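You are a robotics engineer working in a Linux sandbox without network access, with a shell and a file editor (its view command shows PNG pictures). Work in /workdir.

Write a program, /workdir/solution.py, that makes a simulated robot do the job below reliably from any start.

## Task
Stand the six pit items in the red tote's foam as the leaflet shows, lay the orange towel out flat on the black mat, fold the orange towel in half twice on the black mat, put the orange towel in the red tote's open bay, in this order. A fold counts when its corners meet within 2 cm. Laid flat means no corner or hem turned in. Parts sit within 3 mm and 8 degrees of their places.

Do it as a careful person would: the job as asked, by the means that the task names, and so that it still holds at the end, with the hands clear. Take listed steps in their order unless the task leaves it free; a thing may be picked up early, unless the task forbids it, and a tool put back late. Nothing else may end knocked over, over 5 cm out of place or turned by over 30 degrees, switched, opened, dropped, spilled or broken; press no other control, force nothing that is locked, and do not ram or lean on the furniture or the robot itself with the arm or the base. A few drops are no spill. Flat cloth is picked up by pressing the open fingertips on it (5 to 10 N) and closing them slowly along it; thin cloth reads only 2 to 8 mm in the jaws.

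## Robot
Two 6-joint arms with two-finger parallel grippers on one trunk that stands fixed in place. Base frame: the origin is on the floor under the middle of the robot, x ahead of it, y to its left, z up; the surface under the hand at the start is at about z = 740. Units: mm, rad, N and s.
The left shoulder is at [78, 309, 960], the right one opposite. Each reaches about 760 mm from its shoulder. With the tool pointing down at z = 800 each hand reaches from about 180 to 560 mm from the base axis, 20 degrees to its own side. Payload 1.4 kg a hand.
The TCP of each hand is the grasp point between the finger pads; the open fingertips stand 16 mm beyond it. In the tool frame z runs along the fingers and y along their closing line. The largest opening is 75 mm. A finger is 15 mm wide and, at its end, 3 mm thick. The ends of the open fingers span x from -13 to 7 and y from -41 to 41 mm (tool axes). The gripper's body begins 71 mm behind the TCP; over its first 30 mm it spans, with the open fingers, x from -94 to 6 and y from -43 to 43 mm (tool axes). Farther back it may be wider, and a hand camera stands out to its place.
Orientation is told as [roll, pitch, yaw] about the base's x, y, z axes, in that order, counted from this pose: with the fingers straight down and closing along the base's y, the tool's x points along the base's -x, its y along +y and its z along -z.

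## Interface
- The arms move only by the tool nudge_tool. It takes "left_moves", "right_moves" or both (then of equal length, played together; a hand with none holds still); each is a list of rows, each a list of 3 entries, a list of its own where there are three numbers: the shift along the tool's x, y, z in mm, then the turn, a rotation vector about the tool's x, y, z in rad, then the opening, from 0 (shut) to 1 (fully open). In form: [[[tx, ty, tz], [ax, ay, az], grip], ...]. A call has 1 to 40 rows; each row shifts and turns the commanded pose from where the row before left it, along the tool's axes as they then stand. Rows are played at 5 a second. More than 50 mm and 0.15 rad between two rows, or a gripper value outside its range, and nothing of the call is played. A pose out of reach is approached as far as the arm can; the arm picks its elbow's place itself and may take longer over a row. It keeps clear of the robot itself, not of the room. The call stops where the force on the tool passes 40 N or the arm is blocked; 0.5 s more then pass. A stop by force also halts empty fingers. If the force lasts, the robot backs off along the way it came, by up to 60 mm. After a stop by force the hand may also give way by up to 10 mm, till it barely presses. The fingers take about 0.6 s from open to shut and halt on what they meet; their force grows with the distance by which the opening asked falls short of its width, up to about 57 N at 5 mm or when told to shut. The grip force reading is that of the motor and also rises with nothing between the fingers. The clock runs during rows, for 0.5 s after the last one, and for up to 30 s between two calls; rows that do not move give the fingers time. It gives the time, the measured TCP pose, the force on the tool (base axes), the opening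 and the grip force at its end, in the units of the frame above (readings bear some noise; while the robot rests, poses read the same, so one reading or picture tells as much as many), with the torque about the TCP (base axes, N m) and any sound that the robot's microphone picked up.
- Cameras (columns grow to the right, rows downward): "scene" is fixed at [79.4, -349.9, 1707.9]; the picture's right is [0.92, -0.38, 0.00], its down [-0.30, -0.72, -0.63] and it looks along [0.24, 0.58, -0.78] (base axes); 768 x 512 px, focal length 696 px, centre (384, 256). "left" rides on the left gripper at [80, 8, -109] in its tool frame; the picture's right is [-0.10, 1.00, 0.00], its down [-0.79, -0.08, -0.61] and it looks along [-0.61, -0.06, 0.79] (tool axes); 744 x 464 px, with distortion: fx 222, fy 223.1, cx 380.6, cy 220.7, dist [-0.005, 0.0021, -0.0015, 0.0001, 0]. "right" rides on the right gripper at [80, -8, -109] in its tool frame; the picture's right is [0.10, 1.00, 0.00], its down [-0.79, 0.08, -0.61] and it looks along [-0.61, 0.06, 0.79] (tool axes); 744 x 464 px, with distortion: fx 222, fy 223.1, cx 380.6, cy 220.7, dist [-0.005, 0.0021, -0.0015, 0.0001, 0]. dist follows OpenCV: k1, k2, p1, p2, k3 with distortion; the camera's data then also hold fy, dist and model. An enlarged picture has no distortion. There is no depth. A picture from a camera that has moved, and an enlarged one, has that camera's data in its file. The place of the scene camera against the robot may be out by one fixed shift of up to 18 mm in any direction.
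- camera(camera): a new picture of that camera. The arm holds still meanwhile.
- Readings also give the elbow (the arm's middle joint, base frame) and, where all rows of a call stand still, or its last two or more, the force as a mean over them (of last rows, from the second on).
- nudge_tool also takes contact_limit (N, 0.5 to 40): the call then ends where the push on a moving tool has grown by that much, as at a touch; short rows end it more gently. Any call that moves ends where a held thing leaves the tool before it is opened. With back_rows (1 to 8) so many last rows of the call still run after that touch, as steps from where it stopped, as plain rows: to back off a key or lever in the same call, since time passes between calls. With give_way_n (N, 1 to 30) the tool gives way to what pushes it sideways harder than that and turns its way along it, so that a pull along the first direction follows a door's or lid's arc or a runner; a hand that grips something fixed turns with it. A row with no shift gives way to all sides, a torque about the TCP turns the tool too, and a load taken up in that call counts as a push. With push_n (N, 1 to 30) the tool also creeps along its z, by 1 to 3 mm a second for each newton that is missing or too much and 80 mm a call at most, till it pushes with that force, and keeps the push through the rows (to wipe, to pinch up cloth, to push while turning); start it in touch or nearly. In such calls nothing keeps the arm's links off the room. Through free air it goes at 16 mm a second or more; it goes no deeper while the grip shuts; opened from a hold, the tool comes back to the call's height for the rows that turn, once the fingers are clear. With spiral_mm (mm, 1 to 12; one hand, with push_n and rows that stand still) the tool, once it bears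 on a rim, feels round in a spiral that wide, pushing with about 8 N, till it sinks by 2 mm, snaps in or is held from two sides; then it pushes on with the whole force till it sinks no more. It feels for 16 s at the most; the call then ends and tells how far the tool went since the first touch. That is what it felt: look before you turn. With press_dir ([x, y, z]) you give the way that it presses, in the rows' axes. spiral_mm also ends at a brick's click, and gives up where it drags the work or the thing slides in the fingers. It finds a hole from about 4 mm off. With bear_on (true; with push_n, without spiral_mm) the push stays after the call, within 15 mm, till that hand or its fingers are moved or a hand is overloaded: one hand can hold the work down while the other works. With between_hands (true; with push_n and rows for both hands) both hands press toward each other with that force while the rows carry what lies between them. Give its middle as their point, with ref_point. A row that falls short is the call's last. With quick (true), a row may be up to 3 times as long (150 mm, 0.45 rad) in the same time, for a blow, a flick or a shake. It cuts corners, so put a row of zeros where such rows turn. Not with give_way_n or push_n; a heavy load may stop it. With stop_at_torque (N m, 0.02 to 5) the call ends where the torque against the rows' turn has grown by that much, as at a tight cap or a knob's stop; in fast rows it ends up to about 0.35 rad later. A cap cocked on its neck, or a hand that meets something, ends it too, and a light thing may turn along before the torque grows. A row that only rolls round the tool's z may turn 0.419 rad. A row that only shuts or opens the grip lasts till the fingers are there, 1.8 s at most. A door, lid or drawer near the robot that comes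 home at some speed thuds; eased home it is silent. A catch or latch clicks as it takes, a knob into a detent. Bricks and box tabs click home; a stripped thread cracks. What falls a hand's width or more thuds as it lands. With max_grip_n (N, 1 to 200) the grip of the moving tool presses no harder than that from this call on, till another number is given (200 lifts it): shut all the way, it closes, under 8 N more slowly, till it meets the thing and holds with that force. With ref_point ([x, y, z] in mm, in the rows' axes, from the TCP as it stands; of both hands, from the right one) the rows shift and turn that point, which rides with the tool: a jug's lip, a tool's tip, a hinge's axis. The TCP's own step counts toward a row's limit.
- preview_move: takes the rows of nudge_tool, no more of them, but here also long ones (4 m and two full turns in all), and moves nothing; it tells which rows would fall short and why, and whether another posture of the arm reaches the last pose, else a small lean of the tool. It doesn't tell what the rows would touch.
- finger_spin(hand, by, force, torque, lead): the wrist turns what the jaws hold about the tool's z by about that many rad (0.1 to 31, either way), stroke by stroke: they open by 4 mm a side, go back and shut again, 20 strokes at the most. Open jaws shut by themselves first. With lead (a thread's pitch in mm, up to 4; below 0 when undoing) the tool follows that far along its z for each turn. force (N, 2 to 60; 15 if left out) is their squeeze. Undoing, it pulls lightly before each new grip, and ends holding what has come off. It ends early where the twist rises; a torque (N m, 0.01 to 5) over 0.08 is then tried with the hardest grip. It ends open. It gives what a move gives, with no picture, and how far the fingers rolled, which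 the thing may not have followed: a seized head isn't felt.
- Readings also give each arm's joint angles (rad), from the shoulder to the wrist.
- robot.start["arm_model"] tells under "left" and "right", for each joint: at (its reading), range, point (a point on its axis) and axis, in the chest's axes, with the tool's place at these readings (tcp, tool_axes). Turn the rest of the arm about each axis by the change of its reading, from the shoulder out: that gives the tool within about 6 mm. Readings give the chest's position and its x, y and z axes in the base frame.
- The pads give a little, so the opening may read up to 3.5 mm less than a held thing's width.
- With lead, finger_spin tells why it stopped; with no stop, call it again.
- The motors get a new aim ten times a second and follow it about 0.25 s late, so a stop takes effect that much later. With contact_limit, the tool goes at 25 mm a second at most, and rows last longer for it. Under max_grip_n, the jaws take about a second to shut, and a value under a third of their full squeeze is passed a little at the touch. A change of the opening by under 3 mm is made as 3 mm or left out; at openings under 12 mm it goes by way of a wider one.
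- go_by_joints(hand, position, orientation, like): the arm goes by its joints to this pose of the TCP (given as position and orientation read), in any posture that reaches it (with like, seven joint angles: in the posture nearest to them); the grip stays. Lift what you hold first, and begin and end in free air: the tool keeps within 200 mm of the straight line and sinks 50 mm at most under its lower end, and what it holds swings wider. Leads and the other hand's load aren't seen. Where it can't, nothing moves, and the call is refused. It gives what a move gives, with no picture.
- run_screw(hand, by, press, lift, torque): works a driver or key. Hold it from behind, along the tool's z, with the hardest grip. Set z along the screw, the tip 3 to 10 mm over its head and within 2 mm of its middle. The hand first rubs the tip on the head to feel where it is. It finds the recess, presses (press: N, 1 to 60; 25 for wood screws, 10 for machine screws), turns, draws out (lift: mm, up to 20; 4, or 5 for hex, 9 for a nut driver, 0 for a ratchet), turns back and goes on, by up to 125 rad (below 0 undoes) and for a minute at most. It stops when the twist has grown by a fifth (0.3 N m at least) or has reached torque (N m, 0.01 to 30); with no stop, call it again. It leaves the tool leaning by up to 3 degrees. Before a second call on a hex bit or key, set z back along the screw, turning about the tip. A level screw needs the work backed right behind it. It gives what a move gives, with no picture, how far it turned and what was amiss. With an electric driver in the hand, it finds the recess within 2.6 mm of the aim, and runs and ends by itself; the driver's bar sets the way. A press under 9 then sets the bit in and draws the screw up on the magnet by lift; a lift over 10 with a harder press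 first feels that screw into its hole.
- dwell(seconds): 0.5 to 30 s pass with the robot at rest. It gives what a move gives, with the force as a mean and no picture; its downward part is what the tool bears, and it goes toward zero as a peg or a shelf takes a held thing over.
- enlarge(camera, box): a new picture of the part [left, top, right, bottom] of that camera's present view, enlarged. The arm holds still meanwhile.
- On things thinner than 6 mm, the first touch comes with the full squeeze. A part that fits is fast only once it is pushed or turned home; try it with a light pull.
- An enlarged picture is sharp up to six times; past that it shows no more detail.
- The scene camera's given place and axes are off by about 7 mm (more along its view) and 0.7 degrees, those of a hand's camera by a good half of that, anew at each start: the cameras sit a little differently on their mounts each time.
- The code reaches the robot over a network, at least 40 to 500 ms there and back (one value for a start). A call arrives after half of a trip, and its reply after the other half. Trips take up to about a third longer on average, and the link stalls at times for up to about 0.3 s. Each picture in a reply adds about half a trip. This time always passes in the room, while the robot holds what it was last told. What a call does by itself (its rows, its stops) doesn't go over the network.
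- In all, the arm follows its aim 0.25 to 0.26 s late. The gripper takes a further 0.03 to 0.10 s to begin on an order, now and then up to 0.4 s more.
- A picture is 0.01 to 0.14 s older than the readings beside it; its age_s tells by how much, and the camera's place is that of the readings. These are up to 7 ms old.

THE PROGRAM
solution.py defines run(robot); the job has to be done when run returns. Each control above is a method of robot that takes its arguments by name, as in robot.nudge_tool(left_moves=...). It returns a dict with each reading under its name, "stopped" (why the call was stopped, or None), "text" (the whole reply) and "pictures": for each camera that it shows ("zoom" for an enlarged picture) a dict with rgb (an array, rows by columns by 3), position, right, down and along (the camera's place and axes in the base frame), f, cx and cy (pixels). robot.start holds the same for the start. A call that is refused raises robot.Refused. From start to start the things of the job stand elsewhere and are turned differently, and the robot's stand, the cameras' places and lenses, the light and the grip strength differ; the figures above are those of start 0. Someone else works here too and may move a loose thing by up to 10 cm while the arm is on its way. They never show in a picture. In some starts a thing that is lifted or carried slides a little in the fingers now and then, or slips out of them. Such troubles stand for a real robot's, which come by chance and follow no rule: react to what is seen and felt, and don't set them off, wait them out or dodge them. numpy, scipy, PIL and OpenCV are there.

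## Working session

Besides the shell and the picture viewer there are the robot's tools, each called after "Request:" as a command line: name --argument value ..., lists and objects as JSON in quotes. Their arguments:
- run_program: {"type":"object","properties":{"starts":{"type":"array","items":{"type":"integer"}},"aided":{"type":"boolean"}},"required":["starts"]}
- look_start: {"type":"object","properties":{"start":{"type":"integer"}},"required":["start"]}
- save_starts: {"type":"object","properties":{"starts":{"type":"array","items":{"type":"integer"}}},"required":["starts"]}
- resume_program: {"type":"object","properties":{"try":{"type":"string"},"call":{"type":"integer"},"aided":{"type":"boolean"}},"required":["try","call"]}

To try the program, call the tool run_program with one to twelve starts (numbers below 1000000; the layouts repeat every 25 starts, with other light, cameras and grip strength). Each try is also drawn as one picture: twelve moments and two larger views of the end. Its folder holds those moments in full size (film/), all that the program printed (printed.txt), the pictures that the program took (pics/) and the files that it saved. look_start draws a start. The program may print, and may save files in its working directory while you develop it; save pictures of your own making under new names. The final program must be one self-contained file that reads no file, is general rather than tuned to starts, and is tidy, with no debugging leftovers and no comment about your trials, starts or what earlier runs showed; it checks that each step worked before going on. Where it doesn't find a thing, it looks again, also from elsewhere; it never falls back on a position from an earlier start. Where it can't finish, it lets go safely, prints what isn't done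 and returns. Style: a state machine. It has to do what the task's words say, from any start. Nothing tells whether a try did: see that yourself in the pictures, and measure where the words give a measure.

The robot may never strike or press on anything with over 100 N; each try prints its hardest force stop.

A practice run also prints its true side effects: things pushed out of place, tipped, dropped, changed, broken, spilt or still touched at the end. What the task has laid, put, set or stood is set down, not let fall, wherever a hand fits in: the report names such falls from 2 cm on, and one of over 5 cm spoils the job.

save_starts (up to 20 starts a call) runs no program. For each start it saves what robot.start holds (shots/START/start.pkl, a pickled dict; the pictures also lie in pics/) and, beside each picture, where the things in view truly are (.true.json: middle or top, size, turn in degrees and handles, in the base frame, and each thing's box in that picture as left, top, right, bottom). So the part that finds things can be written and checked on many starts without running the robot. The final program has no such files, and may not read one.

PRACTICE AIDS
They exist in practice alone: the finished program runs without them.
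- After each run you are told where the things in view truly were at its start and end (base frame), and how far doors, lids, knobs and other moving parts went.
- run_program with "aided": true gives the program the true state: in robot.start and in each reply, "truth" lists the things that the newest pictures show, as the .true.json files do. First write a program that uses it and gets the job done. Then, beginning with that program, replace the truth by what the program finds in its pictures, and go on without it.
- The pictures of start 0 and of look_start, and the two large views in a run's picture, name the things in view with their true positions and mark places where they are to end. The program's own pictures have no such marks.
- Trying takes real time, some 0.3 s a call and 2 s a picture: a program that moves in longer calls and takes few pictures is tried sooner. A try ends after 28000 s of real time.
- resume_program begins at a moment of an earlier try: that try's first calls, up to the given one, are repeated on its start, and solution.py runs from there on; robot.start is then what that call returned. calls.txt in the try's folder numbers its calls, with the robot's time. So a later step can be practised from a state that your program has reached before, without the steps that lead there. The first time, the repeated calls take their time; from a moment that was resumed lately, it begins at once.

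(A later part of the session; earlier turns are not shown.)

Request:
run_program --starts '[79,85,76,81,84,93,88,96,90,95]' --aided true

```text
start 79: the program ran to its end; ended at 1587 s after 859 calls; force stops 0; side effects: none; picture: runs/081_start79/film.png
truly, at the start (base frame, mm): yellow oil bottle middle [398.0, 262.0, 781.0], turned 93.0 degrees; blue cleaner bottle middle [275.0, 307.0, 778.0], turned -126.0 degrees; clear wheel tube middle [500.0, 234.0, 766.0], turned -123.0 degrees; green battery tin middle [432.0, 339.0, 759.0], turned 46.0 degrees; purple step gauge middle [295.0, 365.0, 756.0], turned 3.0 degrees; pink grease pot middle [347.0, 231.0, 759.0], turned -23.0 degrees; orange towel middle [374.0, 512.0, 767.0], its own corners [[292.0, 547.0, 745.0], [391.0, 441.0, 745.0], [310.0, 493.0, 765.0], [466.0, 610.0, 750.0]], 22% lying open; black mat top [385.0, 410.0, 742.0], turned -90.0 degrees; red tote's open bay top [421.0, 20.0, 744.0], turned -90.0 degrees; shipping label middle [458.0, -255.0, 815.0], turned -90.0 degrees; white shell box middle [345.0, -380.0, 774.0], turned 0.0 degrees; label feeder middle [496.0, -255.0, 777.0], turned -90.0 degrees; yellow wheel box middle [298.0, -295.0, 755.0], turned -4.0 degrees; black motor box middle [290.0, -220.0, 758.0], turned 7.0 degrees; brown carton left wall middle [380.0, -525.0, 748.0], turned to 2.0 degrees (shut 90.0, open 0.0); brown carton left top flap middle [465.0, -525.0, 748.0], turned to 0.0 degrees (shut 90.0, open 0.0)
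truly, at the end (base frame, mm): yellow oil bottle middle [262.0, 113.0, 793.0], turned 78.0 degrees; blue cleaner bottle middle [263.0, 61.0, 790.0], turned -171.0 degrees; clear wheel tube middle [263.0, 8.0, 778.0], turned -168.0 degrees; green battery tin middle [263.0, -57.0, 771.0], turned -90.0 degrees; purple step gauge middle [305.0, 55.0, 768.0], turned -90.0 degrees; pink grease pot middle [305.0, -40.0, 771.0], turned -111.0 degrees; orange towel middle [368.0, 406.0, 746.0], its own corners [[214.0, 224.0, 745.0], [241.0, 602.0, 745.0], [512.0, 593.0, 751.0], [442.0, 229.0, 769.0]], 93% lying open; black mat top [385.0, 410.0, 742.0], turned -90.0 degrees; red tote's open bay top [429.0, 21.0, 744.0], turned -90.0 degrees; red tote middle [383.0, 21.0, 754.0], turned -90.0 degrees
truly, parts that move: brown carton left wall turns from 90 (shut) to 0 (open) degrees: 2 at the start, 2 to 2 on the way, 2 at the end; brown carton left top flap turns from 90 (shut) to 0 (open) degrees: 0 at the start, 0 to 0 on the way, 0 at the end; brown carton left bottom flap turns from 90 (shut) to 0 (open) degrees: 0 at the start, 0 to 0 on the way, 0 at the end; brown carton front bottom flap turns from 90 (shut) to 0 (open) degrees: 0 at the start, 0 to 0 on the way, 0 at the end; second window handle turns from 0 (shut) to 90 (open) degrees: 0 at the start, 0 to 0 on the way, 0 at the end
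Setback: the corners of the fold do not meet.
Setback: the corners of the fold do not meet.
Not done: lay the towel flat; fold the towel; fold the towel again; put the towel in the bay.
real 2704 s

start 85: the program ran to its end; ended at 620 s after 389 calls; force stops 1, the hardest at 40 N; side effects: none; picture: runs/081_start85/film.png
truly, at the start (base frame, mm): yellow oil bottle middle [327.0, 294.0, 781.0], turned 131.0 degrees; blue cleaner bottle middle [484.0, 376.0, 778.0], turned 18.0 degrees; clear wheel tube middle [260.0, 295.0, 766.0], turned -177.0 degrees; green battery tin middle [311.0, 379.0, 759.0], turned 169.0 degrees; purple step gauge middle [478.0, 206.0, 756.0], turned 56.0 degrees; pink grease pot middle [434.0, 284.0, 759.0], turned 49.0 degrees; orange towel middle [374.0, 512.0, 767.0], its own corners [[292.0, 547.0, 745.0], [391.0, 441.0, 745.0], [310.0, 493.0, 765.0], [466.0, 610.0, 750.0]], 22% lying open; black mat top [385.0, 410.0, 742.0], turned -90.0 degrees; red tote's open bay top [421.0, 20.0, 744.0], turned -90.0 degrees; shipping label middle [458.0, -255.0, 815.0], turned -90.0 degrees; white shell box middle [345.0, -380.0, 774.0], turned 0.0 degrees; label feeder middle [496.0, -255.0, 777.0], turned -90.0 degrees; yellow wheel box middle [298.0, -295.0, 755.0], turned -4.0 degrees; black motor box middle [290.0, -220.0, 758.0], turned 7.0 degrees; brown carton left wall middle [380.0, -525.0, 748.0], turned to 2.0 degrees (shut 90.0, open 0.0); brown carton left top flap middle [465.0, -525.0, 748.0], turned to 0.0 degrees (shut 90.0, open 0.0)
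truly, at the end (base frame, mm): yellow oil bottle middle [256.0, 112.0, 793.0], turned 117.0 degrees; blue cleaner bottle middle [256.0, 61.0, 790.0], turned -43.0 degrees; clear wheel tube middle [256.0, 7.0, 778.0], turned 123.0 degrees; green battery tin middle [256.0, -58.0, 771.0], turned 90.0 degrees; purple step gauge middle [298.0, 54.0, 768.0], turned -90.0 degrees; pink grease pot middle [297.0, -39.0, 771.0], turned -15.0 degrees; orange towel middle [425.0, 32.0, 758.0], its own corners [[387.0, 147.0, 773.0], [379.0, 124.0, 753.0], [367.0, 126.0, 747.0], [377.0, 124.0, 764.0]], 27% lying open; black mat top [385.0, 410.0, 742.0], turned -90.0 degrees; red tote's open bay top [422.0, 19.0, 744.0], turned -90.0 degrees; red tote middle [376.0, 19.0, 754.0], turned -90.0 degrees; white shell box middle [345.0, -380.0, 774.0], turned 0.0 degrees; yellow wheel box middle [298.0, -295.0, 755.0], turned -4.0 degrees; brown carton left bottom flap middle [295.0, -525.0, 748.0], turned to 0.0 degrees (shut 90.0, open 0.0); pit kit leaflet middle [730.0, 170.0, 873.0], turned -95.0 degrees; black motor box middle [290.0, -220.0, 758.0], turned 7.0 degrees; brown carton front bottom flap middle [291.0, -560.0, 742.0], turned to 0.0 degrees (shut 90.0, open 0.0)
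truly, parts that move: brown carton left wall turns from 90 (shut) to 0 (open) degrees: 2 at the start, 2 to 2 on the way, 2 at the end; brown carton left top flap turns from 90 (shut) to 0 (open) degrees: 0 at the start, 0 to 0 on the way, 0 at the end; brown carton left bottom flap turns from 90 (shut) to 0 (open) degrees: 0 at the start, 0 to 0 on the way, 0 at the end; brown carton front bottom flap turns from 90 (shut) to 0 (open) degrees: 0 at the start, 0 to 0 on the way, 0 at the end; brown carton front top flap turns from 90 (shut) to 0 (open) degrees: 0 at the start, 0 to 0 on the way, 0 at the end
Setback: the fingers did not get the towel's end.
Setback: the fingers did not get the towel's end.
The pit kit is packed.
real 854 s

start 76: the program ran to its end; ended at 790 s after 476 calls; force stops 0; side effects: none; picture: runs/081_start76/film.png
truly, at the start (base frame, mm): yellow oil bottle middle [413.0, 93.0, 781.0], turned 48.0 degrees; blue cleaner bottle middle [525.0, 49.0, 778.0], turned -31.0 degrees; clear wheel tube middle [455.0, 0.0, 766.0], turned -134.0 degrees; green battery tin middle [492.0, 180.0, 759.0], turned -11.0 degrees; purple step gauge middle [408.0, 18.0, 756.0], turned -91.0 degrees; pink grease pot middle [289.0, 36.0, 759.0], turned -20.0 degrees; orange towel middle [433.0, 266.0, 767.0], its own corners [[349.0, 308.0, 745.0], [451.0, 195.0, 745.0], [368.0, 248.0, 761.0], [529.0, 362.0, 749.0]], 22% lying open; black mat top [435.0, 160.0, 742.0], turned -90.0 degrees; red tote's open bay top [471.0, -230.0, 744.0], turned -90.0 degrees; red tote middle [425.0, -230.0, 754.0], turned -90.0 degrees
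truly, at the end (base frame, mm): yellow oil bottle middle [306.0, -142.0, 793.0], turned 109.0 degrees; blue cleaner bottle middle [306.0, -192.0, 790.0], turned -61.0 degrees; clear wheel tube middle [306.0, -247.0, 778.0], turned -163.0 degrees; green battery tin middle [307.0, -313.0, 771.0], turned 90.0 degrees; purple step gauge middle [348.0, -200.0, 768.0], turned -90.0 degrees; pink grease pot middle [350.0, -294.0, 771.0], turned -79.0 degrees; orange towel middle [470.0, -229.0, 756.0], its own corners [[410.0, -125.0, 764.0], [407.0, -139.0, 753.0], [408.0, -133.0, 747.0], [407.0, -142.0, 768.0]], 27% lying open; black mat top [435.0, 160.0, 742.0], turned -90.0 degrees; red tote's open bay top [473.0, -234.0, 744.0], turned -90.0 degrees; red tote middle [427.0, -234.0, 754.0], turned -90.0 degrees; shipping label middle [508.0, -505.0, 815.0], turned -90.0 degrees; label feeder middle [546.0, -505.0, 777.0], turned -90.0 degrees; black motor box middle [340.0, -470.0, 758.0], turned 7.0 degrees; yellow wheel box middle [348.0, -545.0, 755.0], turned -4.0 degrees; pit kit leaflet middle [790.0, -152.0, 873.0], turned -96.0 degrees; second window handle middle [194.0, 579.0, 1277.0], turned to 0.0 degrees (shut 0.0, open 90.0)
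truly, parts that move: second window handle turns from 0 (shut) to 90 (open) degrees: 0 at the start, 0 to 0 on the way, 0 at the end
The pit kit is packed.
real 1162 s

start 81: the program ran to its end; ended at 1813 s after 864 calls; force stops 0; side effects: none; picture: runs/081_start81/film.png
truly, at the start (base frame, mm): yellow oil bottle middle [468.0, -137.0, 781.0], turned 44.0 degrees; blue cleaner bottle middle [479.0, -77.0, 778.0], turned -105.0 degrees; clear wheel tube middle [402.0, -82.0, 766.0], turned -17.0 degrees; green battery tin middle [443.0, -27.0, 759.0], turned -45.0 degrees; purple step gauge middle [341.0, -36.0, 756.0], turned 45.0 degrees; pink grease pot middle [556.0, -104.0, 759.0], turned -19.0 degrees; orange towel middle [626.0, 98.0, 767.0], its own corners [[593.0, 181.0, 745.0], [589.0, 35.0, 745.0], [568.0, 129.0, 765.0], [761.0, 101.0, 750.0]], 22% lying open; black mat top [562.0, 18.0, 742.0], turned -135.0 degrees; red tote's open bay top [312.0, -284.0, 744.0], turned -135.0 degrees; red tote middle [279.0, -251.0, 754.0], turned -135.0 degrees; pit kit leaflet middle [575.0, -389.0, 873.0], turned -131.0 degrees; shipping label middle [144.0, -504.0, 815.0], turned -135.0 degrees
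truly, at the end (base frame, mm): yellow oil bottle middle [285.0, -121.0, 793.0], turned 175.0 degrees; blue cleaner bottle middle [248.0, -155.0, 790.0], turned -19.0 degrees; purple step gauge middle [271.0, -191.0, 768.0], turned -138.0 degrees; orange towel middle [568.0, 55.0, 746.0], its own corners [[339.0, 15.0, 745.0], [614.0, -122.0, 752.0], [718.0, 121.0, 756.0], [468.0, 257.0, 722.0]], 88% lying open; black mat top [562.0, 18.0, 742.0], turned -135.0 degrees; red tote's open bay top [327.0, -308.0, 744.0], turned -138.0 degrees; pit kit leaflet middle [575.0, -389.0, 873.0], turned -131.0 degrees; red tote middle [296.0, -273.0, 754.0], turned -138.0 degrees
Setback: the pink grease pot sits badly in the fingers.
Not done: lay the towel flat; fold the towel; fold the towel again; put the towel in the bay.
real 2737 s

start 84: the program ran to its end; ended at 505 s after 290 calls; force stops 0; side effects: none; picture: runs/081_start84/film.png
truly, at the start (base frame, mm): yellow oil bottle middle [516.0, -78.0, 781.0], turned 30.0 degrees; blue cleaner bottle middle [446.0, -113.0, 778.0], turned -125.0 degrees; clear wheel tube middle [436.0, 63.0, 766.0], turned 22.0 degrees; green battery tin middle [528.0, -18.0, 759.0], turned -42.0 degrees; purple step gauge middle [347.0, -32.0, 756.0], turned -122.0 degrees; pink grease pot middle [405.0, -61.0, 759.0], turned -141.0 degrees; orange towel middle [626.0, 98.0, 767.0], its own corners [[593.0, 181.0, 745.0], [589.0, 35.0, 745.0], [568.0, 129.0, 765.0], [761.0, 102.0, 750.0]], 22% lying open; black mat top [562.0, 18.0, 742.0], turned -135.0 degrees; red tote's open bay top [312.0, -284.0, 744.0], turned -135.0 degrees; red tote middle [279.0, -251.0, 754.0], turned -135.0 degrees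; shipping label middle [144.0, -504.0, 815.0], turned -135.0 degrees
truly, at the end (base frame, mm): yellow oil bottle middle [288.0, -113.0, 793.0], turned -44.0 degrees; blue cleaner bottle middle [252.0, -149.0, 790.0], turned -96.0 degrees; clear wheel tube middle [214.0, -186.0, 778.0], turned -24.0 degrees; green battery tin middle [489.0, -77.0, 759.0], turned -44.0 degrees; purple step gauge middle [277.0, -184.0, 768.0], turned -135.0 degrees; pink grease pot middle [209.0, -251.0, 771.0], turned -142.0 degrees; orange towel middle [626.0, 98.0, 767.0], its own corners [[593.0, 181.0, 745.0], [589.0, 35.0, 745.0], [568.0, 129.0, 765.0], [761.0, 102.0, 750.0]], 22% lying open; black mat top [562.0, 18.0, 742.0], turned -135.0 degrees; red tote's open bay top [340.0, -297.0, 744.0], turned -135.0 degrees; red tote middle [307.0, -264.0, 754.0], turned -135.0 degrees; pit kit leaflet middle [669.0, -394.0, 873.0], turned -132.0 degrees; shipping label middle [144.0, -504.0, 815.0], turned -135.0 degrees; label feeder middle [171.0, -531.0, 777.0], turned -135.0 degrees
Setback: no grasp takes the green battery tin to its pocket.
Setback: no grasp takes the green battery tin to its pocket.
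Setback: no grasp takes the green battery tin to its pocket.
Setback: no grasp takes the green battery tin to its pocket.
Setback: no grasp takes the green battery tin to its pocket.
Setback: no grasp takes the green battery tin to its pocket.
Setback: no grasp takes the green battery tin to its pocket.
Setback: no grasp takes the green battery tin to its pocket.
Setback: no grasp takes the green battery tin to its pocket.
Setback: no grasp takes the green battery tin to its pocket.
Setback: no grasp takes the green battery tin to its pocket.
Not done: stand the green battery tin in the foam; lay the towel flat; fold the towel; fold the towel again; put the towel in the bay.
real 504 s

start 93: the program ran to its end; ended at 1436 s after 865 calls; force stops 0; side effects: none; picture: runs/081_start93/film.png
truly, at the start (base frame, mm): yellow oil bottle middle [546.0, 124.0, 781.0], turned -89.0 degrees; blue cleaner bottle middle [463.0, 18.0, 778.0], turned -94.0 degrees; clear wheel tube middle [488.0, 121.0, 766.0], turned 49.0 degrees; green battery tin middle [644.0, -17.0, 759.0], turned 145.0 degrees; purple step gauge middle [416.0, 96.0, 756.0], turned -122.0 degrees; pink grease pot middle [536.0, 44.0, 759.0], turned 158.0 degrees; orange towel middle [472.0, 264.0, 767.0], its own corners [[390.0, 308.0, 745.0], [486.0, 192.0, 745.0], [407.0, 249.0, 768.0], [571.0, 355.0, 749.0]], 22% lying open; black mat top [535.0, 160.0, 742.0], turned -90.0 degrees; red tote's open bay top [571.0, -230.0, 744.0], turned -90.0 degrees; red tote middle [525.0, -230.0, 754.0], turned -90.0 degrees
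truly, at the end (base frame, mm): yellow oil bottle middle [409.0, -130.0, 795.0], turned -136.0 degrees; blue cleaner bottle middle [407.0, -187.0, 790.0], turned -34.0 degrees; clear wheel tube middle [406.0, -242.0, 778.0], turned 35.0 degrees; green battery tin middle [405.0, -307.0, 771.0], turned 90.0 degrees; purple step gauge middle [448.0, -195.0, 768.0], turned -90.0 degrees; pink grease pot middle [448.0, -290.0, 771.0], turned 129.0 degrees; orange towel middle [563.0, -223.0, 756.0], its own corners [[494.0, -128.0, 770.0], [491.0, -143.0, 755.0], [491.0, -138.0, 747.0], [492.0, -142.0, 768.0]], 26% lying open; black mat top [535.0, 160.0, 742.0], turned -90.0 degrees; red tote's open bay top [572.0, -231.0, 744.0], turned -91.0 degrees; red tote middle [526.0, -231.0, 754.0], turned -91.0 degrees; black motor box middle [440.0, -470.0, 758.0], turned 7.0 degrees; shipping label middle [608.0, -505.0, 815.0], turned -90.0 degrees; label feeder middle [646.0, -505.0, 777.0], turned -90.0 degrees; yellow wheel box middle [448.0, -545.0, 755.0], turned -4.0 degrees; white shell box middle [495.0, -630.0, 774.0], turned 0.0 degrees; pit kit leaflet middle [884.0, -161.0, 873.0], turned -92.0 degrees
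Setback: the yellow oil bottle is not seated.
Setback: the corners of the fold do not meet.
Setback: the corners of the fold do not meet.
The pit kit is packed.
real 2457 s

start 88: the program ran to its end; ended at 1623 s after 926 calls; force stops 0; side effects: none; picture: runs/081_start88/film.png
truly, at the start (base frame, mm): yellow oil bottle middle [401.0, -118.0, 781.0], turned -67.0 degrees; blue cleaner bottle middle [475.0, -156.0, 778.0], turned -69.0 degrees; clear wheel tube middle [430.0, -252.0, 766.0], turned -56.0 degrees; green battery tin middle [634.0, -163.0, 759.0], turned -132.0 degrees; purple step gauge middle [498.0, -80.0, 756.0], turned 131.0 degrees; pink grease pot middle [486.0, -276.0, 759.0], turned 135.0 degrees; orange towel middle [626.0, -44.0, 767.0], its own corners [[593.0, 39.0, 745.0], [589.0, -106.0, 745.0], [568.0, -13.0, 765.0], [761.0, -40.0, 750.0]], 22% lying open; black mat top [562.0, -124.0, 742.0], turned -135.0 degrees; red tote's open bay top [312.0, -425.0, 744.0], turned -135.0 degrees; red tote middle [279.0, -392.0, 754.0], turned -135.0 degrees; black motor box middle [49.0, -502.0, 758.0], turned -38.0 degrees; shipping label middle [144.0, -646.0, 815.0], turned -135.0 degrees
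truly, at the end (base frame, mm): yellow oil bottle middle [318.0, -271.0, 793.0], turned -82.0 degrees; blue cleaner bottle middle [282.0, -305.0, 790.0], turned -88.0 degrees; clear wheel tube middle [243.0, -343.0, 778.0], turned -29.0 degrees; purple step gauge middle [306.0, -341.0, 768.0], turned -136.0 degrees; pink grease pot middle [237.0, -406.0, 771.0], turned 123.0 degrees; orange towel middle [585.0, -116.0, 748.0], its own corners [[588.0, 88.0, 748.0], [499.0, -295.0, 753.0], [497.0, -306.0, 745.0], [538.0, 86.0, 745.0]], 54% lying open; black mat top [562.0, -124.0, 742.0], turned -135.0 degrees; red tote's open bay top [366.0, -455.0, 744.0], turned -136.0 degrees; pit kit leaflet middle [585.0, -607.0, 873.0], turned -132.0 degrees; red tote middle [334.0, -421.0, 754.0], turned -136.0 degrees
truly, parts that move: second window handle turns from 0 (shut) to 90 (open) degrees: 0 at the start, 0 to 0 on the way, 0 at the end
Setback: the corners of the fold do not meet.
Setback: the right hand does not get the towel's corner.
Setback: the corners of the fold do not meet.
Not done: lay the towel flat; fold the towel; fold the towel again; put the towel in the bay.
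real 2736 s

start 96: the program ran to its end; ended at 1099 s after 633 calls; force stops 0; side effects: none; picture: runs/081_start96/film.png
truly, at the start (base frame, mm): yellow oil bottle middle [536.0, 248.0, 781.0], turned -45.0 degrees; blue cleaner bottle middle [415.0, 216.0, 778.0], turned -52.0 degrees; clear wheel tube middle [522.0, 30.0, 766.0], turned -164.0 degrees; green battery tin middle [461.0, 121.0, 759.0], turned 83.0 degrees; purple step gauge middle [389.0, 102.0, 756.0], turned 145.0 degrees; pink grease pot middle [387.0, 31.0, 759.0], turned 63.0 degrees; orange towel middle [445.0, 317.0, 768.0], its own corners [[358.0, 355.0, 745.0], [462.0, 247.0, 745.0], [380.0, 257.0, 818.0], [534.0, 417.0, 745.0]], 22% lying open; black mat top [485.0, 210.0, 742.0], turned -90.0 degrees; red tote's open bay top [521.0, -180.0, 744.0], turned -90.0 degrees; red tote middle [475.0, -180.0, 754.0], turned -90.0 degrees
truly, at the end (base frame, mm): yellow oil bottle middle [351.0, -82.0, 793.0], turned -79.0 degrees; blue cleaner bottle middle [350.0, -133.0, 790.0], turned -99.0 degrees; clear wheel tube middle [348.0, -186.0, 778.0], turned 166.0 degrees; green battery tin middle [346.0, -252.0, 771.0], turned 87.0 degrees; purple step gauge middle [392.0, -140.0, 768.0], turned -92.0 degrees; pink grease pot middle [388.0, -235.0, 771.0], turned 29.0 degrees; orange towel middle [506.0, -174.0, 757.0], its own corners [[442.0, -67.0, 764.0], [444.0, -87.0, 754.0], [450.0, -73.0, 747.0], [436.0, -91.0, 770.0]], 28% lying open; black mat top [485.0, 210.0, 742.0], turned -90.0 degrees; red tote's open bay top [515.0, -179.0, 744.0], turned -92.0 degrees; red tote middle [468.0, -178.0, 754.0], turned -92.0 degrees; shipping label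 middle [558.0, -455.0, 815.0], turned -90.0 degrees; black motor box middle [390.0, -420.0, 758.0], turned 7.0 degrees; label feeder middle [596.0, -455.0, 777.0], turned -90.0 degrees; yellow wheel box middle [398.0, -495.0, 755.0], turned -4.0 degrees; white shell box middle [445.0, -580.0, 774.0], turned 0.0 degrees; pit kit leaflet middle [858.0, -37.0, 873.0], turned -91.0 degrees
The pit kit is packed.
real 1760 s

start 90: the program ran to its end; ended at 982 s after 613 calls; force stops 0; side effects: none; picture: runs/081_start90/film.png
truly, at the start (base frame, mm): yellow oil bottle middle [396.0, 13.0, 781.0], turned -159.0 degrees; blue cleaner bottle middle [287.0, 155.0, 778.0], turned 130.0 degrees; clear wheel tube middle [504.0, 9.0, 766.0], turned -54.0 degrees; green battery tin middle [305.0, -3.0, 759.0], turned 90.0 degrees; purple step gauge middle [400.0, 111.0, 756.0], turned -40.0 degrees; pink grease pot middle [321.0, 73.0, 759.0], turned -103.0 degrees; orange towel middle [351.0, 302.0, 768.0], its own corners [[266.0, 341.0, 745.0], [369.0, 232.0, 745.0], [288.0, 283.0, 767.0], [444.0, 395.0, 745.0]], 22% lying open; black mat top [385.0, 210.0, 742.0], turned -90.0 degrees; red tote's open bay top [421.0, -180.0, 744.0], turned -90.0 degrees; black motor box middle [290.0, -420.0, 758.0], turned 7.0 degrees; shipping label middle [458.0, -455.0, 815.0], turned -90.0 degrees; yellow wheel box middle [298.0, -495.0, 755.0], turned -4.0 degrees; white shell box middle [345.0, -580.0, 774.0], turned 0.0 degrees; label feeder middle [496.0, -455.0, 777.0], turned -90.0 degrees; red tote middle [375.0, -180.0, 754.0], turned -90.0 degrees; brown carton left bottom flap middle [295.0, -725.0, 748.0], turned to 0.0 degrees (shut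 90.0, open 0.0)
truly, at the end (base frame, mm): yellow oil bottle middle [256.0, -88.0, 793.0], turned -160.0 degrees; blue cleaner bottle middle [255.0, -137.0, 790.0], turned 100.0 degrees; clear wheel tube middle [256.0, -191.0, 778.0], turned -100.0 degrees; green battery tin middle [257.0, -258.0, 771.0], turned 90.0 degrees; purple step gauge middle [298.0, -144.0, 768.0], turned -90.0 degrees; pink grease pot middle [299.0, -240.0, 771.0], turned -122.0 degrees; orange towel middle [363.0, 206.0, 745.0], its own corners [[221.0, 17.0, 745.0], [228.0, 401.0, 745.0], [497.0, 403.0, 749.0], [492.0, 6.0, 745.0]], 98% lying open; black mat top [385.0, 210.0, 742.0], turned -90.0 degrees; red tote's open bay top [423.0, -179.0, 744.0], turned -90.0 degrees; red tote middle [376.0, -179.0, 754.0], turned -90.0 degrees; second window handle middle [144.0, 629.0, 1277.0], turned to 0.0 degrees (shut 0.0, open 90.0)
truly, parts that move: brown carton left bottom flap turns from 90 (shut) to 0 (open) degrees: 0 at the start, 0 to 0 on the way, 0 at the end; second window handle turns from 0 (shut) to 90 (open) degrees: 0 at the start, 0 to 0 on the way, 0 at the end
Setback: the pink grease pot sits badly in the fingers.
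Setback: the right hand does not get the towel's corner.
Setback: the right hand does not get the towel's corner.
Setback: the right hand does not get the towel's corner.
Setback: the right hand does not get the towel's corner.
Setback: the right hand does not get the towel's corner.
Setback: the right hand does not get the towel's corner.
Setback: the right hand does not get the towel's corner.
Setback: the right hand does not get the towel's corner.
Setback: the right hand does not get the towel's corner.
Setback: the right hand does not get the towel's corner.
Setback: the right hand does not get the towel's corner.
Setback: the right hand does not get the towel's corner.
Setback: the right hand does not get the towel's corner.
Setback: the right hand does not get the towel's corner.
Setback: the right hand does not get the towel's corner.
Setback: the right hand does not get the towel's corner.
Setback: the right hand does not get the towel's corner.
Setback: the right hand does not get the towel's corner.
Setback: the right hand does not get the towel's corner.
Setback: the right hand does not get the towel's corner.
Not done: fold the towel; fold the towel again; put the towel in the bay.
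real 1398 s

start 95: the program ran to its end; ended at 1568 s after 873 calls; force stops 0; side effects: none; picture: runs/081_start95/film.png
truly, at the start (base frame, mm): yellow oil bottle middle [543.0, -394.0, 781.0], turned -125.0 degrees; blue cleaner bottle middle [449.0, -311.0, 778.0], turned -6.0 degrees; clear wheel tube middle [299.0, -308.0, 766.0], turned 149.0 degrees; green battery tin middle [365.0, -380.0, 759.0], turned -121.0 degrees; purple step gauge middle [352.0, -235.0, 756.0], turned -132.0 degrees; pink grease pot middle [437.0, -438.0, 759.0], turned 127.0 degrees; orange towel middle [524.0, -179.0, 767.0], its own corners [[483.0, -95.0, 745.0], [493.0, -245.0, 745.0], [463.0, -153.0, 766.0], [659.0, -166.0, 754.0]], 22% lying open; black mat top [491.0, -265.0, 742.0], turned -135.0 degrees; red tote's open bay top [242.0, -567.0, 744.0], turned -135.0 degrees; red tote middle [209.0, -534.0, 754.0], turned -135.0 degrees; shipping label middle [73.0, -787.0, 815.0], turned -135.0 degrees; label feeder middle [100.0, -814.0, 777.0], turned -135.0 degrees; pit kit leaflet middle [559.0, -622.0, 873.0], turned -144.0 degrees
truly, at the end (base frame, mm): yellow oil bottle middle [198.0, -419.0, 793.0], turned 171.0 degrees; blue cleaner bottle middle [162.0, -456.0, 790.0], turned -95.0 degrees; clear wheel tube middle [124.0, -494.0, 778.0], turned 75.0 degrees; green battery tin middle [80.0, -542.0, 771.0], turned 46.0 degrees; purple step gauge middle [188.0, -490.0, 768.0], turned -134.0 degrees; pink grease pot middle [121.0, -558.0, 771.0], turned 66.0 degrees; orange towel middle [431.0, -350.0, 763.0], its own corners [[362.0, -283.0, 761.0], [457.0, -288.0, 797.0], [525.0, -287.0, 745.0], [415.0, -349.0, 745.0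]], 24% lying open; black mat top [491.0, -265.0, 742.0], turned -135.0 degrees; red tote's open bay top [253.0, -602.0, 744.0], turned -134.0 degrees; pit kit leaflet middle [559.0, -622.0, 873.0], turned -144.0 degrees; red tote middle [220.0, -569.0, 754.0], turned -134.0 degrees
truly, parts that move: second window handle turns from 0 (shut) to 90 (open) degrees: 0 at the start, 0 to 0 on the way, 0 at the end; second window sash turns from 0 (shut) to 80 (open) degrees: 0 at the start, 0 to 0 on the way, 0 at the end
Setback: the corners of the fold do not meet.
Setback: the left arm fell short (out of reach).
Setback: the left arm fell short (out of reach).
Not done: lay the towel flat; fold the towel; fold the towel again; put the towel in the bay.
real 2776 s
```

```bash
cd /workdir/dev; ./V 081_start79 081_start85 081_start76 081_start81 081_start93
```

```text
==== 081_start79
 0.23 [ 18 106] [214 188] (-7,-17 0.6) (-73,83 7.3T) (-94,147 5.4T) (28,224 1.6) trail 
 0.43 [20 16] [379 183] (-92,-138 3.1T) (13,146 26.9T) (126,19 0.0T) (15,-184 0.2) take_pair  SPAN 461.48 draw_out 
 0.52 [ 66 -22] [434 208] (-15,-156 0.0T) (-40,80 0.0T) (118,197 0.0T) (168,180 0.8) take_pair  SPAN 343.99 draw_out 
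 0.83 [ 25 -20] [400 253] (-102,-215 0.0T) (-74,184 0.0T) (144,-220 2.5) take_pair  SPAN 335.37 lay_out 
 0.93 [-16 -4] [397 284] (-174,-186 0.0T) (-142,194 1.1T) (126,185 0.0T) (91,-211 0.0T) take_pair  SPAN 346.05 draw_out 
 0.97 [ 26 -27] [397 287] (-90,-237 0.0T) (-128,160 0.0T) (143,182 1.5T) (174,-207 1.4T) take_hem lay_under bring_back check_folds 
 0.58 [-53 -44] [405 171] (-142,-240 0.3T) (-129,137 0.3) (42,155 0.0) (20,-246 0.1) (-12,-244 0.8)  GAP survey pairs [[79,18,2],[63,-2,6]] at [-142 -240 6] Setback: the corners of the fold do not meet. recover 
 0.61 [-51 -42] [408 175] (-144,-240 0.4T) (-127,152 0.2T) (46,158 1.3) (24,-245 1.1) (-9,-244 1.4) take_pair  SPAN 337.6 lay_out 
 0.91 [-12 9] [394 286] (-161,-181 0.0T) (-150,201 1.2T) (123,203 0.1T) (71,-177 0.2T) take_pair  SPAN 322.85 lay_out 
 0.93 [-12 2] [394 287] (101,-200 0.0T) (-167,-180 1.0T) (-145,196 0.7T) (128,193 0.0T) take_pair  SPAN 352.22 draw_out 
 0.97 [ 19 -26] [396 287] (-104,-235 5.2T) (-127,165 0.0T) (152,176 4.7T) (167,-213 0.0T) take_hem lay_under bring_back check_folds 
 0.58 [-33 -29] [404 172] (-130,155 0.0T) (40,178 0.0) (57,-224 0.4) (-87,-235 1.9T)  GAP survey pairs [[39,18,9],[69,13,5]] at [ -97 -237 5] Setback: the corners of the fold do not meet. recover 
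 0.60 [-32 -29] [409 174] (-128,158 0.0T) (44,181 1.1) (59,-222 0.0) (-96,-236 13.8T) take_pair  SPAN 372.26 draw_out 
 0.42 [ 85 -46] [404 178] (-29,-196 0.0T) (16,100 0.0) (102,156 0.7T) take_pair  SPAN 313.26 draw_out 
 0.41 [123 -18] [409 166] (123,-235 0.7) (-16,-165 0.0T) (90,145 0.5) take_pair  SPAN 410.9 draw_out 
 0.53 [114 -22] [385 274] (-102,-105 0.1T) (50,112 0.7T) (93,199 0.8) take_pair  SPAN 203.3 draw_out 
 0.76 [ 45 -82] [275 367] (-124,-205 0.0T) (-122,72 0.0T) take_pair  SPAN 456.21 draw_out 
 0.50 [127 -10] [392 277] (-82,44 0.0T) (131,226 2.3T) take_pair  SPAN 312.3 draw_out 
 0.70 [ 54 -24] [369 272] (-66,-168 1.8) (-63,161 0.1T) (157,140 1.8) (196,-211 7.8T) take_pair  SPAN 249.65 draw_out 
 0.64 [ 104 -141] [378 257] (-13,-303 0.3T) (8,-243 1.7) (17,-226 0.3) (-17,-5 0.0T) take_pair  SPAN 457.88 draw_out 
 0.58 [120 -44] [436 231] (-62,103 0.0T) (134,196 0.0) take_pair  SPAN 343.0 draw_out 
 0.80 [ 32 -22] [413 242] (-91,-218 0.0T) (-65,174 0.0T) (138,-221 1.6) take_pair  SPAN 330.27 lay_out 
 0.94 [-15 -0] [395 284] (-161,-187 1.0T) (-149,194 0.5T) (124,191 0.7T) (103,-199 0.6T) take_pair  SPAN 318.46 lay_out 
 0.90 [-15 -1] [394 285] (-172,-187 0.0T) (-144,193 0.8T) (130,187 1.1T) Not done: lay the towel flat; fold the towel; fold the towel again; put the towel in the bay. 
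==== 081_start85
 0.22 [ 18 106] [214 188] (-7,-17 0.7) (-73,84 6.3T) (-94,146 5.9T) (27,224 2.3) trail 
 0.44 [25 36] [389 183] (-0,-176 0.0T) (-78,-126 2.3) (28,188 0.0T) (121,17 6.6T) take_pair  SPAN 331.28 draw_out 
 0.78 [ 46 -28] [388 271] (-102,-210 0.0T) (-3,171 0.0T) (142,155 3.7T) (167,-221 1.1T) take_pair  SPAN 350.79 lay_out 
 0.96 [-11 2] [400 281] (-157,-187 0.0T) (-142,196 1.1T) (130,196 0.5T) (111,-199 0.0T) take_hem lay_under bring_back check_folds 
 0.47 [-64 -25] [401 140] (-133,-224 10.6T) (10,178 2.4) (2,-223 0.1)  GAP survey pairs [[1,9,6],[14,-2,6]] at [-133 -222 3] take_end Setback: the fingers did not get the towel's end. recover check_folds 
 0.46 [-67 -38] [397 140] (-135,-233 8.7T) (8,161 1.8) (-4,-237 0.2)  GAP survey pairs [[-5,7,4],[15,-2,6]] at [-134 -232 4] take_end Setback: the fingers did not get the towel's end. recover check_folds 
 0.47 [-68 -51] [398 140] (-134,141 6.1T) (7,150 1.9) (-6,-252 0.0)  GAP survey pairs [[-9,6,6],[14,-1,6]] at [-133 -242 2] take_end carry_over check_folds 
 0.22 [-68 57] [205 136] (-133,-48 0.0) (-126,154 2.3T) (6,-37 0.0)  GAP survey 30 [[13,-3,5],[7,19,9],[11,-11,17]] at [-137 134 3] take_ridge draw_into_bay check_bay 
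 0.25 [ 46 -374] [213 155] (-41,-469 0.5) (5,-260 2.7T) (139,-302 2.3) (95,-477 1.8)  GAP survey 29 [[12,-2,6],[10,-2,17],[20,21,26]] at [ -18 -284 5] The pit kit is packed. 
==== 081_start76
 0.22 [ 32 108] [201 192] (-1,-17 0.7) (-93,148 20.2T) (39,223 1.3) (99,208 6.1T) trail 
 0.40 [17 10] [381 149] (-135,-112 3.0T) (46,137 2.9T) (-46,-176 0.4) take_pair  SPAN 303.79 draw_out 
 0.64 [90 97] [412 209] (4,-79 0.4) (-8,302 0.0T) (197,-101 0.2) take_pair  SPAN 339.59 lay_out 
 0.95 [-37 -12] [403 280] (-147,198 1.2T) (121,169 0.0T) (70,-226 0.3T) take_pair  SPAN 345.49 draw_out 
 0.96 [48 9] [397 286] (-82,-189 0.0T) (-88,206 0.0T) (186,208 0.5T) (196,-176 1.4T) take_pair  SPAN 319.56 lay_out 
 0.96 [-9 -2] [398 282] (-144,-195 0.0T) (-154,191 0.0T) (118,199 0.0T) (128,-199 0.7T) take_hem lay_under bring_back check_folds 
 0.48 [ -6 -17] [401 141] (-67,-218 0.0T) (-77,183 2.1T) (63,184 0.0) (69,-217 0.0)  GAP survey pairs [[-1,-1,6],[-2,-10,6]] at [ -67 -214 5] take_end carry_over check_folds 
 0.24 [-7 77] [208 144] (-77,-28 0.0) (-73,180 2.6T) (66,169 0.6) (63,-10 0.4)  GAP survey 25 [[-2,-9,6],[1,16,20],[3,-2,23]] at [-77 164 3] take_ridge draw_into_bay check_bay 
 0.24 [ 38 -391] [206 142] (-33,-490 0.7) (-24,-285 1.6T) (115,-298 1.3) (103,-487 1.1)  GAP survey 17 [[-1,-6,6],[2,8,17],[-1,-9,21]] at [ -27 -293 5] The pit kit is packed. 
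==== 081_start81
 0.23 [ 21 108] [211 192] (-72,81 8.2T) (-94,145 3.6T) (25,223 1.5) trail 
 0.44 [-121 24] [419 155] (-116,-192 0.0T) take_pair  SPAN 403.09 draw_out 
 0.59 [-2 48] [424 257] (-94,-57 0.0T) (-51,171 6.1T) take_pair  SPAN 241.28 draw_out 
 0.83 [-32 19] [285 372] (69,212 0.7) (-148,-175 0.0T) take_pair  SPAN 324.3 draw_out 
 0.68 [-5 9] [350 294] (-172,-115 1.5) (-94,206 0.6T) (111,165 2.4) take_pair  SPAN 257.97 draw_out 
 0.65 [71 91] [295 339] (-101,-44 0.0T) trail 
 0.43 [-75 26] [428 177] (-54,-185 3.5T) (-107,-139 0.0T) (-187,64 0.7) take_pair  SPAN 394.02 draw_out 
 0.56 [-50 83] [450 235] (-163,282 1.8T) (-113,315 2.5) (-60,-87 0.5T) take_pair  SPAN 209.45 draw_out 
 0.62 [-15 -18] [221 377] (-80,-192 0.4) take_pair  SPAN 324.8 draw_out 
 0.59 [ 5 -12] [421 231] (-66,193 0.2T) (141,-178 1.1) (111,-216 2.5T) take_pair  SPAN 268.13 draw_out 
 0.65 [ 3 -74] [346 233] (-83,-240 0.3T) (-107,99 0.0T) (118,101 2.0) take_pair  SPAN 284.25 lay_out 
 0.80 [-34 -45] [351 278] (-173,-201 2.5) (-161,135 0.0T) (112,115 0.0T) (97,-223 2.7) take_pair  SPAN 293.43 draw_out 
 0.58 [ 48 -87] [380 244] (-105,55 0.0T) (102,117 0.8) (132,110 1.0) trail 
 0.50 [-76 -7] [484 151] (-110,237 3.8T) (-79,244 2.2) (37,-230 3.2T) take_pair  SPAN 441.54 draw_out 
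 0.60 [ 11 -49] [472 241] (-91,-152 0.0T) (-73,2 0.0T) (39,200 2.8T) (73,202 1.5) (181,-244 2.3) take_pair  SPAN 336.76 draw_out 
 0.79 [-26 -33] [402 237] (-144,158 0.0T) (98,-221 1.3) trail 
 0.59 [-102 -3] [459 198] (-119,228 0.6T) (-22,198 1.5) (5,-223 0.6T) take_pair  SPAN 407.6 draw_out 
 0.68 [48 77] [402 284] (-86,-114 0.0T) (-100,263 0.3T) (5,277 1.1) take_pair  SPAN 224.21 draw_out 
 0.81 [-35 29] [278 363] (-159,-159 0.0T) (86,216 2.7) Not done: lay the towel flat; fold the towel; fold the towel again; put the towel in the bay. 
==== 081_start93
 0.23 [-30 103] [205 193] (-66,-20 0.6) (-126,87 6.5T) (-150,148 19.6T) (-18,221 1.2) (41,204 8.1T) trail 
 0.41 [ 17 -11] [391 172] (-102,-174 3.5T) (-33,185 0.0T) (6,-206 1.4) take_pair  SPAN 392.45 draw_out 
 0.64 [ 39 -12] [489 242] (68,-250 2.3) (-96,95 0.0T) (185,-202 0.8) take_pair  SPAN 335.71 draw_out 
 0.78 [19 5] [397 240] (-87,-195 0.0T) (-86,203 0.0T) (140,196 1.6) (143,-192 2.9) take_pair  SPAN 331.37 lay_out 
 0.96 [-9 -6] [400 283] (-153,-194 0.0T) (-145,188 1.7T) (127,193 0.0T) (121,-209 0.0T) take_hem lay_under bring_back check_folds 
 0.52 [-36 4] [408 159] (-117,-183 0.0T) (-98,209 5.6T) (37,203 0.8) (42,-203 1.4)  GAP survey pairs [[55,6,4],[5,-27,6]] at [-118 -187 5] Setback: the corners of the fold do not meet. recover 
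 0.55 [-33 3] [414 164] (-117,-188 0.0T) (-97,211 1.6T) (40,204 0.6) (46,-206 2.4) take_pair  SPAN 335.72 draw_out 
 0.33 [94 15] [392 144] (112,-181 2.6) (16,-168 0.0) (182,186 1.7) (162,144 2.6) trail 
 0.55 [ 1 -15] [406 195] (-78,-213 0.6T) (165,107 0.6) take_pair  SPAN 339.94 draw_out 
 0.90 [36 9] [399 282] (-124,-170 0.0T) (-63,222 0.0T) (143,-205 1.7T) take_pair  SPAN 322.3 lay_out 
 0.96 [-8 -6] [398 283] (-148,-200 0.0T) (-150,187 0.0T) (120,194 0.0T) (122,-205 0.7T) take_hem lay_under bring_back check_folds 
 0.52 [-38 -6] [400 157] (-100,-204 6.1T) (-110,189 0.0T) (46,193 0.6) (35,-202 0.7)  GAP survey pairs [[3,14,8],[51,0,4]] at [ -99 -208 3] Setback: the corners of the fold do not meet. recover 
 0.54 [-35 -9] [404 162] (-99,-210 9.0T) (-111,190 0.0T) (51,192 1.4) (37,-207 0.2) take_pair  SPAN 370.97 draw_out 
 0.40 [46 20] [452 148] (-4,-186 0.0T) (-46,142 0.8) (132,-197 0.9) take_pair  SPAN 344.05 draw_out 
 0.38 [36 -8] [396 217] (-75,104 0.0) trail 
 0.53 [ 16 -20] [437 172] (-105,-150 0.0T) (-26,168 1.0T) (67,187 1.2) (36,-233 0.3) (-26,-236 2.7) take_pair  SPAN 412.2 draw_out 
 0.54 [28 -3] [474 227] (-84,-93 0.0T) (-49,45 0.3T) take_pair  SPAN 191.43 draw_out 
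 0.66 [ 41 -142] [235 386] (-127,-233 2.3) (-169,-65 0.0T) (232,-189 2.0) take_pair  SPAN 319.98 draw_out 
 0.83 [-5 -8] [382 294] (-136,-206 0.0T) (-89,179 0.0T) (148,-186 3.1T) take_pair  SPAN 331.73 draw_out 
 0.78 [-6 -4] [394 245] (-113,-197 0.0T) (-110,196 0.1T) (112,-201 2.3) take_pair  SPAN 331.66 lay_out 
 0.96 [-5 4] [400 284] (-145,-183 0.2T) (-144,197 0.3T) (126,205 0.0T) (132,-196 1.4T) take_hem lay_under bring_back check_folds 
 0.47 [-16 -1] [401 141] (-85,-193 0.0T) (-82,197 6.6T) (56,200 0.0) (54,-204 0.5)  GAP survey pairs [[-3,6,5],[-1,-21,7]] at [ -84 -199 3] take_end carry_over check_folds 
 0.23 [-16 86] [200 139] (-88,-12 0.0) (-80,185 6.0T) (57,178 0.0) (52,-8 0.6)  GAP survey 25 [[-2,-18,7],[2,7,26],[1,-10,37]] at [-82 178 3] take_ridge draw_into_bay check_bay 
 0.23 [ 31 -385] [205 141] (-34,-288 2.1T) (99,-284 0.8) (105,-466 1.8)  GAP survey 15 [[0,-5,8],[1,-4,21],[3,10,23]] at [ -44 -298 5] The pit kit is packed. 
```

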